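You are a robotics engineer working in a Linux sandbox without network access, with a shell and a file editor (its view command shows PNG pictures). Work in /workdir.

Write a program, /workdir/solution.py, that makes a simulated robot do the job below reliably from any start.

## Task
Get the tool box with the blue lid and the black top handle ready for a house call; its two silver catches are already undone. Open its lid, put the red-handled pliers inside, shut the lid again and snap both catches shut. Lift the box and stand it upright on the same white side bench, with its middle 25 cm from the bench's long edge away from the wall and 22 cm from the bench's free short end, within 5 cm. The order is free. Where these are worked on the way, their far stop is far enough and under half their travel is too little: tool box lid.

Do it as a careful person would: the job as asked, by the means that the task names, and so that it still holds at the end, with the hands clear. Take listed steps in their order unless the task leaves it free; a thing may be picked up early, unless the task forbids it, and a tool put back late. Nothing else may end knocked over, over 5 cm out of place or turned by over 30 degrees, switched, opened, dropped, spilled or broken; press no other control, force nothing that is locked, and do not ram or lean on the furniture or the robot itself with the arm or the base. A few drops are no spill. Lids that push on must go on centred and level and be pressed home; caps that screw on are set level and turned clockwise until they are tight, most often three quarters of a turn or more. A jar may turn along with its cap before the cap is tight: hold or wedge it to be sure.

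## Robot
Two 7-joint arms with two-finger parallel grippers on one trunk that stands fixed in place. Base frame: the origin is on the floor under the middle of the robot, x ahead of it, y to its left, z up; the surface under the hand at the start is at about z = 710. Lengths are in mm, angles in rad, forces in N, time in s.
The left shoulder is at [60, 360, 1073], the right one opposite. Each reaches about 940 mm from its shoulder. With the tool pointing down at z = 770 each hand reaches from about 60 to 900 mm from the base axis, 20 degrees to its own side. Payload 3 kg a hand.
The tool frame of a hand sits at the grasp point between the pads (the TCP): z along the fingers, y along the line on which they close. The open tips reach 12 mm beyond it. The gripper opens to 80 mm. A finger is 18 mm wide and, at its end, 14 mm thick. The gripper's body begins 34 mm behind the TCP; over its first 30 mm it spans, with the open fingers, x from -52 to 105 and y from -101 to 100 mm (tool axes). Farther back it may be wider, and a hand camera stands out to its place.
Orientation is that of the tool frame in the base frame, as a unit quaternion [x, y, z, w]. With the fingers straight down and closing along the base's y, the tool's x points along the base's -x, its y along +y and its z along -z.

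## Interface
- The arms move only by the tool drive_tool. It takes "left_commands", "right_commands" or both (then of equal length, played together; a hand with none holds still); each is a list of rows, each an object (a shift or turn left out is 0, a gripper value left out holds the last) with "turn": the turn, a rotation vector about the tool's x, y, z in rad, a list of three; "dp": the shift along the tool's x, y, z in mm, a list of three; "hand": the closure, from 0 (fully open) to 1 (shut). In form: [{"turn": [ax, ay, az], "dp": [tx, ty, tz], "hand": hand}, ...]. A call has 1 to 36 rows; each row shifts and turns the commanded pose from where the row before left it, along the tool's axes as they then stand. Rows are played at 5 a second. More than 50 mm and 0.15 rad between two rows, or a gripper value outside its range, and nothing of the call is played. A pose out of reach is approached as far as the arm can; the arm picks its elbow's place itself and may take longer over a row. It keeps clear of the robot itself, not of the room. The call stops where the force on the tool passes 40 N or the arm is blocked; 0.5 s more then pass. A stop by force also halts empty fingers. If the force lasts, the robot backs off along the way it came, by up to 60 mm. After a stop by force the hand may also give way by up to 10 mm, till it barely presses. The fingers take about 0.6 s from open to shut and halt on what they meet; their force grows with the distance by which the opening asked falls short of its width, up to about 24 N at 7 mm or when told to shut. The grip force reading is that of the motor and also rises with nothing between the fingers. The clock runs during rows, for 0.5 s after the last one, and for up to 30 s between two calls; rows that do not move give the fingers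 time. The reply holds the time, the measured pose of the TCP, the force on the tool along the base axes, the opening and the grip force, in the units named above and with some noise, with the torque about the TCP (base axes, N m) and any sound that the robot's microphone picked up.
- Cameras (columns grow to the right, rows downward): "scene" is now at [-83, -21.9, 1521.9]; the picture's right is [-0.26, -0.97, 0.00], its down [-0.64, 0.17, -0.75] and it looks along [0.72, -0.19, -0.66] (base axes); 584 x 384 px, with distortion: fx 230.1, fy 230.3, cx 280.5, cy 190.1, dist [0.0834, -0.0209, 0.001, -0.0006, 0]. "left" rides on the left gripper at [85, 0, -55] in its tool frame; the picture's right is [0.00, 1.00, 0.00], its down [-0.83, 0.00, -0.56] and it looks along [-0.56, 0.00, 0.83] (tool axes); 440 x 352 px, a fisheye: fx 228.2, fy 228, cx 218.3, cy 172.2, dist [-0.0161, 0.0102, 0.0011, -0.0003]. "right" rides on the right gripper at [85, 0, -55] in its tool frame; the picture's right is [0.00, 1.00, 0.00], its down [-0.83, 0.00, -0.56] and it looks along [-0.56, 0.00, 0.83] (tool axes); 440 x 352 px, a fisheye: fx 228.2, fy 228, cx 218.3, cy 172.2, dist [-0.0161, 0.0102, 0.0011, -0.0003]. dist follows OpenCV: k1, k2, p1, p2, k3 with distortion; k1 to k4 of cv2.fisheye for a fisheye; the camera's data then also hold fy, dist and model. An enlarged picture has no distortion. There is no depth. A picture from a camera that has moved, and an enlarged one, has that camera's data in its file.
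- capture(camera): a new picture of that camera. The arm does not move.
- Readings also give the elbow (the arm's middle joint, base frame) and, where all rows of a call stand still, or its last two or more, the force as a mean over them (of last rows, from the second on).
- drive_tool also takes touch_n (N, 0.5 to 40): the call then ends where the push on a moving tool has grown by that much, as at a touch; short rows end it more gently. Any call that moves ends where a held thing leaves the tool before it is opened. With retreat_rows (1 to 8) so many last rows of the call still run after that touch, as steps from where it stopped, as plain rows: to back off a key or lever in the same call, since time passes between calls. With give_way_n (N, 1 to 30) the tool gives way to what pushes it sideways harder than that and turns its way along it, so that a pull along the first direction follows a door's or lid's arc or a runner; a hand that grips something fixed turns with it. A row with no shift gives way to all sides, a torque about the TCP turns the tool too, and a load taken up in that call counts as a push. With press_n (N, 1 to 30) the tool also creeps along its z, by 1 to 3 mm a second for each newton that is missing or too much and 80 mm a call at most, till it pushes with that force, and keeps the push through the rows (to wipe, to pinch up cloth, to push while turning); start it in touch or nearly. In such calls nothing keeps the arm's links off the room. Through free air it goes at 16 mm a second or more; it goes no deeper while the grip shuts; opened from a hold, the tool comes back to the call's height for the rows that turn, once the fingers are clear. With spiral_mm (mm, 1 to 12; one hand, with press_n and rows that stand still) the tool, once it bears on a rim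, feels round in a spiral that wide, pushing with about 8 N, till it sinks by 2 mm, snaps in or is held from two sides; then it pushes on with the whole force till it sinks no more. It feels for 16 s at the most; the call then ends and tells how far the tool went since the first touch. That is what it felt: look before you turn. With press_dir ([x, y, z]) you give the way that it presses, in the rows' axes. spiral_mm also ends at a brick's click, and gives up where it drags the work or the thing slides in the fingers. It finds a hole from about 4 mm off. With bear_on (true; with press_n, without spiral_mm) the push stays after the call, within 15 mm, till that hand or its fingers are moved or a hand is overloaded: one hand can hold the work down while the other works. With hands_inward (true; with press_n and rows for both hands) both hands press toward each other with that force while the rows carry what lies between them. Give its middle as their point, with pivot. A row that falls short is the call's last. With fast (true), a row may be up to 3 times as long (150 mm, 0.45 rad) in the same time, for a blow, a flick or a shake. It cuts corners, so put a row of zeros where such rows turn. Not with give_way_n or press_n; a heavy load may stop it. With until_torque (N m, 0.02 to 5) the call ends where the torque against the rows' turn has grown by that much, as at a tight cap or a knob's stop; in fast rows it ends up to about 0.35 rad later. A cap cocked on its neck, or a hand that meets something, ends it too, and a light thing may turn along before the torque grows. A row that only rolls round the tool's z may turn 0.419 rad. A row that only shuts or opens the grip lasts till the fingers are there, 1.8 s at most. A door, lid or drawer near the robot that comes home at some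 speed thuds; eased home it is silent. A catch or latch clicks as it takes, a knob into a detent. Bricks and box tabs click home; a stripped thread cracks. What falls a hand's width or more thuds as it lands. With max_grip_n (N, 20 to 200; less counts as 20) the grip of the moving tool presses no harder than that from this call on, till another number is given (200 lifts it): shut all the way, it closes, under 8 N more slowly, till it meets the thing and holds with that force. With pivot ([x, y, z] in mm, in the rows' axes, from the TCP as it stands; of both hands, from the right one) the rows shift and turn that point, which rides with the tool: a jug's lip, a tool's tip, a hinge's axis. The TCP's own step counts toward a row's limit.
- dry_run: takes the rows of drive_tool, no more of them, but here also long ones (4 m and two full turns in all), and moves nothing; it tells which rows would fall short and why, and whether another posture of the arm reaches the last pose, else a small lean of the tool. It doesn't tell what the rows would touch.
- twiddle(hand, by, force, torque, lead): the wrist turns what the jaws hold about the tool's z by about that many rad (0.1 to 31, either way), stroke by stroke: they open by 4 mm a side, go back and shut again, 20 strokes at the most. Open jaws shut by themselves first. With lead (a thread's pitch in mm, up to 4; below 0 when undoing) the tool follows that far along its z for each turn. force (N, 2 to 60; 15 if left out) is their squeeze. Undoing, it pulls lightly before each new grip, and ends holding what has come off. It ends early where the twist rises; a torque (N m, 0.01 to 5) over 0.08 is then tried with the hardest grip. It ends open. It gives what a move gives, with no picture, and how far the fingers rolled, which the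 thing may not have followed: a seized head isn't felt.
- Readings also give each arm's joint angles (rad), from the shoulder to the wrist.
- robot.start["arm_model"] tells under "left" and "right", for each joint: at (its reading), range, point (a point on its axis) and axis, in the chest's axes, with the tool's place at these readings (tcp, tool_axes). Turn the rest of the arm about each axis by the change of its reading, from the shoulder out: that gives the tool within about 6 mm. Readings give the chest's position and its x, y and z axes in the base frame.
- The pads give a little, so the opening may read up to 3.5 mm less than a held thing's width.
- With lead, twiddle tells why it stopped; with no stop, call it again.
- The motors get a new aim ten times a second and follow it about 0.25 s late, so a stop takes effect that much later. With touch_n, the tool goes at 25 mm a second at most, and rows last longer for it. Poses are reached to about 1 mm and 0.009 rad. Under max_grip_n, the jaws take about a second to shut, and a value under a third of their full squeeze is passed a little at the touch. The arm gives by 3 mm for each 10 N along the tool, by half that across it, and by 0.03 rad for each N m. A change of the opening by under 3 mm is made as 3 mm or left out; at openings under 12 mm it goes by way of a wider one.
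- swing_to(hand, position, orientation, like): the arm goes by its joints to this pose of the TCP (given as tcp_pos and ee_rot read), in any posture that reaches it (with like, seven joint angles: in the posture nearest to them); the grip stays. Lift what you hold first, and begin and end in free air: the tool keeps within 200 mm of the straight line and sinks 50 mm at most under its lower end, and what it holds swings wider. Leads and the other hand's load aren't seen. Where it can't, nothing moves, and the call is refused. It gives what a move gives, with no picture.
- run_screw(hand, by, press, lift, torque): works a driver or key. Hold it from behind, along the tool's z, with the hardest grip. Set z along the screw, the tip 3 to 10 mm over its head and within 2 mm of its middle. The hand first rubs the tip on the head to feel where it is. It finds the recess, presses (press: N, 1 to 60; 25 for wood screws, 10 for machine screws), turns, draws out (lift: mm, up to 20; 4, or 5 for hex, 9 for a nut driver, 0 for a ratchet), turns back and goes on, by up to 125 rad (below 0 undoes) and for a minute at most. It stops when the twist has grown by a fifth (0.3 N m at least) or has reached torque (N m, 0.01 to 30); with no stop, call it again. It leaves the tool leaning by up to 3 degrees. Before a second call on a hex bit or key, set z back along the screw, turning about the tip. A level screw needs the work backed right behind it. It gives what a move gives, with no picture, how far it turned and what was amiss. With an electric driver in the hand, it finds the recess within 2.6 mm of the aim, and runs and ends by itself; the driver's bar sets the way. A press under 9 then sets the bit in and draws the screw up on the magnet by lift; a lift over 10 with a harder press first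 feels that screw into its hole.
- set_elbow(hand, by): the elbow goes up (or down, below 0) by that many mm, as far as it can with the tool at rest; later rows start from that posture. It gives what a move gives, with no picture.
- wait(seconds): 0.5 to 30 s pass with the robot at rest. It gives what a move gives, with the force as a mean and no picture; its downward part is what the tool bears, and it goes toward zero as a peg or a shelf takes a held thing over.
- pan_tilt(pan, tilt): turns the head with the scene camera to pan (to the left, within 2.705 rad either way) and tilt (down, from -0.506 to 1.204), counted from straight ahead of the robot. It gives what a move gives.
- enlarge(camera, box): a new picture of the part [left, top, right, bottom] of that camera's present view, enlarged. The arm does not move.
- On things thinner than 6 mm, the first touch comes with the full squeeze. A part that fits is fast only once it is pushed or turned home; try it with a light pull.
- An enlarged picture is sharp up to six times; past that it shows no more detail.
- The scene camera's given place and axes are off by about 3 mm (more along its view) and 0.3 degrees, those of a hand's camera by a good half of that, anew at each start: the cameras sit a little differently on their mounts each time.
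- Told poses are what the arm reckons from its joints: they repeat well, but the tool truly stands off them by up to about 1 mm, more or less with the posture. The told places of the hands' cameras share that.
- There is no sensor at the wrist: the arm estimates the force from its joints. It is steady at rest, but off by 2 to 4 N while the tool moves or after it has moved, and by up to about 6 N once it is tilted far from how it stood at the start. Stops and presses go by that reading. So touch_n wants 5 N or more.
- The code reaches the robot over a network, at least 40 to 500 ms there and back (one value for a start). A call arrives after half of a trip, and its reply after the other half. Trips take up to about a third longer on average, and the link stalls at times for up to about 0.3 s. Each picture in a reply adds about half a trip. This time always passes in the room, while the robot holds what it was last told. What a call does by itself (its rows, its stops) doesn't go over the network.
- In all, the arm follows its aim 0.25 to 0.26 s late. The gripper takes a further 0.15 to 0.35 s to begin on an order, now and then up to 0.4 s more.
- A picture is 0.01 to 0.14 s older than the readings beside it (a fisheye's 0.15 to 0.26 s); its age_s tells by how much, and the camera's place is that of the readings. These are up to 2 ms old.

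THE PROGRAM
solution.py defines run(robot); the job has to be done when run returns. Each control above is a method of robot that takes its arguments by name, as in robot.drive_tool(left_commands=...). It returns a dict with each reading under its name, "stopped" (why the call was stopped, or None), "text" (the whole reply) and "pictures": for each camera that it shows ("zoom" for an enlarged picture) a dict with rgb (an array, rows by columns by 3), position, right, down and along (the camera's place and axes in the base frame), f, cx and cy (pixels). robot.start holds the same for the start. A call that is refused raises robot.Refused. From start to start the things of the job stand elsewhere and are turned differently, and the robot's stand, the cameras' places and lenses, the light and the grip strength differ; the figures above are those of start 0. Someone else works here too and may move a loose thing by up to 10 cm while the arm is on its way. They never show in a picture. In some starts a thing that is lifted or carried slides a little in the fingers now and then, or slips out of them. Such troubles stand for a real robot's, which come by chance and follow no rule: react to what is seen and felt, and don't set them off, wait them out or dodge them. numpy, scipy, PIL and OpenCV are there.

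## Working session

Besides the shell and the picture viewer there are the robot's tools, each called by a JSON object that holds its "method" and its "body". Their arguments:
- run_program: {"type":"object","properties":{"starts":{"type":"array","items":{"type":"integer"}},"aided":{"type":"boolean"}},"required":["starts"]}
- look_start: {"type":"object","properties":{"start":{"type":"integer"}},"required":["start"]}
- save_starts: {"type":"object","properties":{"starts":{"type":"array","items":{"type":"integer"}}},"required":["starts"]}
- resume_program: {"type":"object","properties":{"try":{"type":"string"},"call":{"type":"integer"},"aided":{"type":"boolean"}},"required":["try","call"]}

Start 0 reads:
time_s: 0.0
left_tcp_pos: [545.4, 291.8, 1187.5]
left_ee_rot: [0.001, 1.0, 0.0, -0.001]
left_force: [0.0, 0.0, 0.0]
left_torque: [0.0, 0.0, 0.0]
left_finger_gap: 79.9
left_gripper_force: 0.1
left_joint angles: [0.056, -0.227, 0.075, 2.021, 0.017, 1.349, 0.124]
left_elbow: [68.9, 352.9, 1398.9]
right_tcp_pos: [573.2, -151.3, 1204.8]
right_ee_rot: [0.0, 1.0, 0.0, 0.0]
right_force: [0.0, 0.0, 0.0]
right_torque: [0.0, 0.0, 0.0]
right_finger_gap: 79.9
right_gripper_force: 0.0
right_joint angles: [0.295, -0.028, 0.089, 1.758, 0.003, 1.412, 0.384]
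right_elbow: [127.9, -332.1, 1390.9]
chest position: [0.1, 0.1, 1073.0]
chest axes: [[1.0, 0.0, 0.0], [0.0, 1.0, 0.0], [0.0, 0.0, 1.0]]
head pan, tilt: [-0.264, 0.728]
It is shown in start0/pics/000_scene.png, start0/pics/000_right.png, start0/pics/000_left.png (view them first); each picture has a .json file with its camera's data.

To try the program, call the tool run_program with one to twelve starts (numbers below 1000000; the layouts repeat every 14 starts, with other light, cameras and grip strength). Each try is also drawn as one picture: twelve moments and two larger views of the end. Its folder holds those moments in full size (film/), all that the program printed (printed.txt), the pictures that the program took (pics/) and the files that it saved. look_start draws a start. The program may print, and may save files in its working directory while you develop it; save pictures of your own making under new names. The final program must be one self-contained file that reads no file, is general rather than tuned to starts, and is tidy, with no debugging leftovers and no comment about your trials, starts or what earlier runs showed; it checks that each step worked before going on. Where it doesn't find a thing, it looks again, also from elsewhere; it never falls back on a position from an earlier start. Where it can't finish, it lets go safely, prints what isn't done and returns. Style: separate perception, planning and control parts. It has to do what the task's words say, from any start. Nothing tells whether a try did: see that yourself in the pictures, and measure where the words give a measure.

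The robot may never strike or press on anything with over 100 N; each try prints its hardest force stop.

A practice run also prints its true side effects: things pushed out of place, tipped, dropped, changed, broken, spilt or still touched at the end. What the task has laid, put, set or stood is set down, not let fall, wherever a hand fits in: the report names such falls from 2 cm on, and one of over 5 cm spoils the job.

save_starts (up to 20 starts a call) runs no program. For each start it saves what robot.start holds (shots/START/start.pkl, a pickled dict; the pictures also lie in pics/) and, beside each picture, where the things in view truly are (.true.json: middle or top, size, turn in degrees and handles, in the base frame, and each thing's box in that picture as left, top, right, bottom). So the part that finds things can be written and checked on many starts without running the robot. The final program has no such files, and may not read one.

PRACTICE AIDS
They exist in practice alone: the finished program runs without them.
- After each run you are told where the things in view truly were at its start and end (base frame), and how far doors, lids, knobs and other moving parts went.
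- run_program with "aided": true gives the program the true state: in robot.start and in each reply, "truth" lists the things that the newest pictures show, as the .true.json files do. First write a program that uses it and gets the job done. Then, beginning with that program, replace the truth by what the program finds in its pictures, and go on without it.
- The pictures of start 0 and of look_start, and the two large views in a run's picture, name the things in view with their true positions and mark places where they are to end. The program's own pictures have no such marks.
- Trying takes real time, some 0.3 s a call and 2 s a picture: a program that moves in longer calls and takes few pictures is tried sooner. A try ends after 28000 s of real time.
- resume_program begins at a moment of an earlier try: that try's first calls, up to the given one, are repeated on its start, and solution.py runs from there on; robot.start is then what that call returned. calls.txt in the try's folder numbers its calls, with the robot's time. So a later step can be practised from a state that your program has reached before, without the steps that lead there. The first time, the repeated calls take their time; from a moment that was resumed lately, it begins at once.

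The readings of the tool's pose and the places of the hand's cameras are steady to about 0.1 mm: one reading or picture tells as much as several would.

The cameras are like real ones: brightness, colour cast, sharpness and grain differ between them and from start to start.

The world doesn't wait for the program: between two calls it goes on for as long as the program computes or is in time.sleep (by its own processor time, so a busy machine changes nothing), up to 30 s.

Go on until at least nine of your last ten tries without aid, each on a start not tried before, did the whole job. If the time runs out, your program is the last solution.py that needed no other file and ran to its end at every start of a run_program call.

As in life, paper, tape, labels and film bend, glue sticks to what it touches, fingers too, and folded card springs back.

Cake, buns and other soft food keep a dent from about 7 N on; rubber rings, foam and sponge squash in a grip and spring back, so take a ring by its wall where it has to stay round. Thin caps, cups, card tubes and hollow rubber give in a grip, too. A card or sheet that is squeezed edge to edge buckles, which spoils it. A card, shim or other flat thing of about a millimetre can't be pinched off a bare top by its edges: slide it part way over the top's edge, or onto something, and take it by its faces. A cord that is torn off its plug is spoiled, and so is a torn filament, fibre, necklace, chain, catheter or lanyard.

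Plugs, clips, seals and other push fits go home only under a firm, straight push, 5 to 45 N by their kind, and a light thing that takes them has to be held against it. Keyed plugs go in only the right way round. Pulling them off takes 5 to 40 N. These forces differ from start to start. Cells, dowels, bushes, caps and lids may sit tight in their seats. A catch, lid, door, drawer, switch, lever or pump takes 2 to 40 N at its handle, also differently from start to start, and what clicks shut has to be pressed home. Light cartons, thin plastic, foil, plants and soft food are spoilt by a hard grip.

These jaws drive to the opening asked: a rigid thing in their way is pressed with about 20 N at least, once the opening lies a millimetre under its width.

```bash
cd /workdir; ls -laR . | head -50; cat start0/pics/*.json; nproc; free -g; python3 -V
```

```text
.:
total 16
drwxr-xr-x  4 agent agent 4096 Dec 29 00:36 .
drwxr-xr-x 22 root  root  4096 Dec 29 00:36 ..
drwxr-xr-x  2 agent agent 4096 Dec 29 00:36 pics
drwxr-xr-x  3 agent agent 4096 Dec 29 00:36 start0

./pics:
total 8
drwxr-xr-x 2 agent agent 4096 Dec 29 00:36 .
drwxr-xr-x 4 agent agent 4096 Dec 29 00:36 ..

./start0:
total 12
drwxr-xr-x 3 agent agent 4096 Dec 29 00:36 .
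drwxr-xr-x 4 agent agent 4096 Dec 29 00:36 ..
drwxr-xr-x 2 agent agent 4096 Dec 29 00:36 pics

./start0/pics:
total 772
drwxr-xr-x 2 agent agent   4096 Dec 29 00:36 .
drwxr-xr-x 3 agent agent   4096 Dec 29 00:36 ..
-rw-r--r-- 1 agent agent    272 Jan  1  1970 000_left.json
-rw-r--r-- 1 agent agent 194283 Jan  1  1970 000_left.png
-rw-r--r-- 1 agent agent    271 Jan  1  1970 000_right.json
-rw-r--r-- 1 agent agent 214483 Jan  1  1970 000_right.png
-rw-r--r-- 1 agent agent    275 Jan  1  1970 000_scene.json
-rw-r--r-- 1 agent agent 352873 Jan  1  1970 000_scene.png
{"position": [460.4, 292.2, 1243.6], "right": [0.0021, 1.0, -0.0013], "down": [0.8282, -0.0011, 0.5604], "along": [0.5604, -0.0023, -0.8282], "f": 228.2, "cx": 218.3, "cy": 172.2, "fy": 228.0, "dist": [-0.0161, 0.0102, 0.0011, -0.0003], "model": "fisheye", "age_s": 0.206}{"position": [488.5, -151.2, 1259.9], "right": [0.0018, 1.0, -0.0006], "down": [0.8273, -0.001, 0.5618], "along": [0.5618, -0.0015, -0.8273], "f": 228.2, "cx": 218.3, "cy": 172.2, "fy": 228.0, "dist": [-0.0161, 0.0102, 0.0011, -0.0003], "model": "fisheye", "age_s": 0.17}{"position": [-83.0, -21.9, 1521.9], "right": [-0.2605, -0.9655, 0.0], "down": [-0.6418, 0.1732, -0.7471], "along": [0.7213, -0.1946, -0.6647], "f": 230.1, "cx": 280.5, "cy": 190.1, "fy": 230.3, "dist": [0.0834, -0.0209, 0.001, -0.0006, 0], "model": "radial", "age_s": 0.034}2
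               total        used        free      shared  buff/cache   available
Mem:               3           0           3           0           0           3
Swap:              0           0           0
Python 3.13.15
```

View /workdir/start0/pics/000_scene.png

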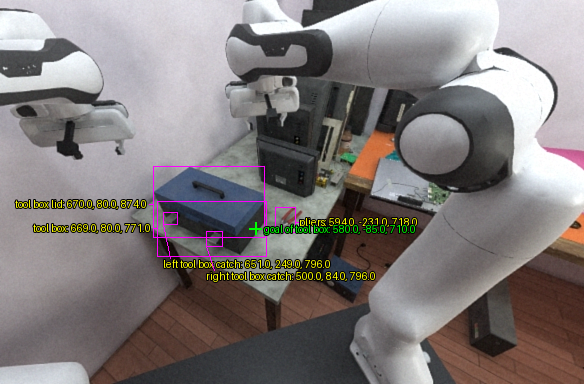

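View /workdir/start0/pics/000_right.png

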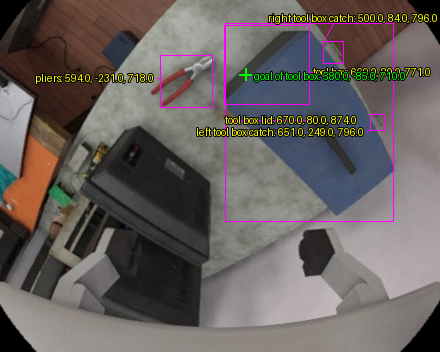

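View /workdir/start0/pics/000_left.png

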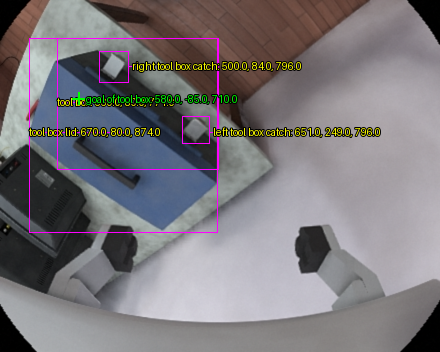

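{"method": "save_starts", "body": {"starts": [0,1,2,3,4,5,6,7,8,9,10,11,12,13]}}

```text
shots/0: start.pkl, pics/000_scene.true.json, pics/000_right.true.json, pics/000_left.true.json
shots/1: start.pkl, pics/000_scene.true.json, pics/000_right.true.json, pics/000_left.true.json
shots/2: start.pkl, pics/000_scene.true.json, pics/000_right.true.json, pics/000_left.true.json
shots/3: start.pkl, pics/000_scene.true.json, pics/000_right.true.json, pics/000_left.true.json
shots/4: start.pkl, pics/000_scene.true.json, pics/000_right.true.json, pics/000_left.true.json
shots/5: start.pkl, pics/000_scene.true.json, pics/000_right.true.json, pics/000_left.true.json
shots/6: start.pkl, pics/000_scene.true.json, pics/000_right.true.json, pics/000_left.true.json
shots/7: start.pkl, pics/000_scene.true.json, pics/000_right.true.json, pics/000_left.true.json
shots/8: start.pkl, pics/000_scene.true.json, pics/000_right.true.json, pics/000_left.true.json
shots/9: start.pkl, pics/000_scene.true.json, pics/000_right.true.json, pics/000_left.true.json
shots/10: start.pkl, pics/000_scene.true.json, pics/000_right.true.json, pics/000_left.true.json
shots/11: start.pkl, pics/000_scene.true.json, pics/000_right.true.json, pics/000_left.true.json
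shots/12: start.pkl, pics/000_scene.true.json, pics/000_right.true.json, pics/000_left.true.json
shots/13: start.pkl, pics/000_scene.true.json, pics/000_right.true.json, pics/000_left.true.json
```

{"method": "look_start", "body": {"start": 1}}

```text
time_s: 0.0
left_tcp_pos: [475.5, 227.8, 1245.9]
left_ee_rot: [0.0, 1.0, 0.0, 0.0]
left_force: [0.0, 0.0, 0.0]
left_torque: [0.0, 0.0, 0.0]
left_finger_gap: 80.0
left_gripper_force: 0.0
left_joint angles: [0.122, -0.384, 0.148, 2.019, 0.056, 1.504, 0.257]
left_elbow: [16.2, 353.0, 1396.8]
right_tcp_pos: [501.5, -172.5, 1222.1]
right_ee_rot: [-0.001, 1.0, 0.0, 0.0]
right_force: [0.0, 0.0, 0.0]
right_torque: [0.0, 0.0, 0.0]
right_finger_gap: 80.0
right_gripper_force: 0.0
right_joint angles: [0.234, -0.258, 0.147, 1.962, 0.037, 1.436, 0.368]
right_elbow: [55.0, -348.9, 1399.0]
chest position: [-0.1, -0.0, 1072.9]
chest axes: [[1.0, 0.0002, 0.0], [-0.0002, 1.0, 0.0], [0.0, 0.0, 1.0]]
head pan, tilt: [-0.274, 0.738]
pictures: runs/002_start1/pics/000_scene.png, runs/002_start1/pics/000_right.png, runs/002_start1/pics/000_left.png
```

```bash
cd /workdir; cat shots/0/pics/000_scene.true.json; echo; python3 -c "
import pickle
d=pickle.load(open('shots/0/start.pkl','rb'))
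for k,v in d.items():
    if k!='pictures': print(k, v)
print(d['pictures'].keys()); print({k:(v if k!='rgb' else v.shape) for k,v in d['pictures']['scene'].items()})
"; pip list 2>/dev/null
```

```text
{"time_s": 0.0, "things": [{"name": "tool box lid", "centre": [670.0, 80.0, 874.0], "handles": [[590.0, 153.0, 837.0]], "moves": "turns", "axis": [0.68, 0.74, 0.0], "pivot": [748.0, 8.0, 834.0], "now": -0.0, "shut_open": [0.0, 105.0], "box": [153, 166, 264, 237]}, {"name": "pliers", "centre": [594.0, -231.0, 718.0], "size": [173.0, 40.0, 16.0], "yaw": 126.0, "tilt": 1, "foot_top_z": [708.0, 727.0], "handles": [[611.0, -268.0, 717.0]], "box": [275, 207, 295, 232]}, {"name": "tool box", "centre": [669.0, 80.0, 771.0], "size": [400.0, 209.0, 123.0], "yaw": -133.0, "tilt": 0, "foot_top_z": [710.0, 833.0], "box": [157, 201, 266, 256]}, {"name": "left tool box catch", "centre": [651.0, 249.0, 796.0], "handles": [[641.0, 259.0, 788.0]], "moves": "turns", "axis": [-0.68, -0.74, 0.0], "pivot": [671.0, 231.0, 802.0], "now": 90.0, "shut_open": [0.0, 90.0], "box": [163, 212, 177, 224]}, {"name": "right tool box catch", "centre": [500.0, 84.0, 796.0], "handles": [[489.0, 94.0, 788.0]], "moves": "turns", "axis": [-0.68, -0.74, 0.0], "pivot": [519.0, 66.0, 802.0], "now": 90.0, "shut_open": [0.0, 90.0], "box": [206, 231, 222, 246]}]}
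stopped None
text time_s: 0.0
left_tcp_pos: [545.4, 291.8, 1187.5]
left_ee_rot: [0.001, 1.0, 0.0, -0.001]
left_force: [0.0, 0.0, 0.0]
left_torque: [0.0, 0.0, 0.0]
left_finger_gap: 79.9
left_gripper_force: 0.1
left_joint angles: [0.056, -0.227, 0.075, 2.021, 0.017, 1.349, 0.124]
left_elbow: [68.9, 352.9, 1398.9]
right_tcp_pos: [573.2, -151.3, 1204.8]
right_ee_rot: [0.0, 1.0, 0.0, 0.0]
right_force: [0.0, 0.0, 0.0]
right_torque: [0.0, 0.0, 0.0]
right_finger_gap: 79.9
right_gripper_force: 0.0
right_joint angles: [0.295, -0.028, 0.089, 1.758, 0.003, 1.412, 0.384]
right_elbow: [127.9, -332.1, 1390.9]
chest position: [0.1, 0.1, 1073.0]
chest axes: [[1.0, 0.0, 0.0], [0.0, 1.0, 0.0], [0.0, 0.0, 1.0]]
head pan, tilt: [-0.264, 0.728]
time_s 0.0
left_tcp_pos [545.4, 291.8, 1187.5]
left_ee_rot [0.001, 1.0, 0.0, -0.001]
left_force [0.0, 0.0, 0.0]
left_torque [0.0, 0.0, 0.0]
left_finger_gap 79.9
left_gripper_force 0.1
left_joint angles [0.056, -0.227, 0.075, 2.021, 0.017, 1.349, 0.124]
left_elbow [68.9, 352.9, 1398.9]
right_tcp_pos [573.2, -151.3, 1204.8]
right_ee_rot [0.0, 1.0, 0.0, 0.0]
right_force [0.0, 0.0, 0.0]
right_torque [0.0, 0.0, 0.0]
right_finger_gap 79.9
right_gripper_force 0.0
right_joint angles [0.295, -0.028, 0.089, 1.758, 0.003, 1.412, 0.384]
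right_elbow [127.9, -332.1, 1390.9]
chest position [0.1, 0.1, 1073.0]
chest axes [[1.0, 0.0, 0.0], [0.0, 1.0, 0.0], [0.0, 0.0, 1.0]]
head pan, tilt [-0.264, 0.728]
arm_model {'left': {'at': [0.05603, -0.22637, 0.07522, 2.02022, 0.0178, 1.34896, 0.12427], 'range': [[-2.86234, 2.86234], [-1.72788, 1.72788], [-2.86234, 2.86234], [0.10472, 3.03687], [-2.86234, 2.86234], [-0.57596, 3.12414], [-3.64774, 2.07694]], 'point': [[60.0, 360.0, 0.0], [60.0, 360.0, 0.0], [-10.8, 364.0, 307.9], [68.9, 353.3, 326.4], [458.4, 302.7, 321.6], [458.4, 302.7, 321.6], [545.5, 291.7, 214.5]], 'axis': [[0.0, 0.0, -1.0], [0.0559, 0.9984, 0.0], [0.224, -0.0125, -0.9745], [0.1289, 0.9915, 0.0169], [-0.9674, 0.122, 0.2219], [0.125, 0.9922, -0.0004], [0.0019, 0.0002, 1.0]], 'slides': [False, False, False, False, False, False, False], 'tcp': [545.3, 291.7, 114.5], 'tool_axes': [[-1.0, 0.0011, 0.0019], [0.0011, 1.0, -0.0002], [-0.0019, -0.0002, -1.0]]}, 'right': {'at': [0.29531, -0.02827, 0.08936, 1.7579, 0.00314, 1.4118, 0.38485], 'range': [[-2.86234, 2.86234], [-1.72788, 1.72788], [-2.86234, 2.86234], [0.10472, 3.03687], [-2.86234, 2.86234], [-0.57596, 3.12414], [-3.64774, 2.07694]], 'point': [[60.0, -360.0, 0.0], [60.0, -360.0, 0.0], [51.5, -362.6, 315.9], [127.9, -331.6, 318.2], [491.5, -184.4, 338.8], [491.5, -184.4, 338.8], [573.0, -151.4, 231.8]], 'axis': [[0.0, 0.0, 1.0], [-0.291, 0.9567, 0.0], [-0.027, -0.0082, 0.9996], [-0.3752, 0.9269, -0.0025], [0.9154, 0.3701, -0.1584], [-0.3747, 0.9271, 0.0005], [-0.0002, 0.0005, -1.0]], 'slides': [False, False, False, False, False, False, False], 'tcp': [573.0, -151.4, 131.8], 'tool_axes': [[-1.0, 0.0007, 0.0002], [0.0007, 1.0, 0.0005], [-0.0002, 0.0005, -1.0]]}}
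dict_keys(['scene', 'right', 'left'])
{'position': array([ -83. ,  -21.9, 1521.9]), 'right': array([-0.2605, -0.9655,  0.    ]), 'down': array([-0.6418,  0.1732, -0.7471]), 'along': array([ 0.7213, -0.1946, -0.6647]), 'f': 230.1, 'cx': 280.5, 'cy': 190.1, 'fy': 230.3, 'dist': array([ 0.0834, -0.0209,  0.001 , -0.0006,  0.    ]), 'model': 'radial', 'age_s': 0.034, 'rgb': (384, 584, 3)}
```

```bash
cd /workdir; mkdir -p tmp; python3 -c "
from PIL import Image
import json
for part,(a,b) in enumerate([(0,4),(4,8),(8,12),(12,14)]):
    W=Image.new('RGB',(584+880,384*(b-a)))
    for i in range(a,b):
        W.paste(Image.open(f'shots/{i}/pics/000_scene.png'),(0,384*(i-a)))
        W.paste(Image.open(f'shots/{i}/pics/000_left.png'),(584,384*(i-a)))
        W.paste(Image.open(f'shots/{i}/pics/000_right.png'),(1024,384*(i-a)))
    W.save(f'tmp/m{part}.png')
for i in range(14):
    seen={}
    for c in ['scene','left','right']:
        t=json.load(open(f'shots/{i}/pics/000_{c}.true.json'))
        for k in (t if isinstance(t,list) else t.get('things',t)):
            pass
"
```

```text
(no output)
```

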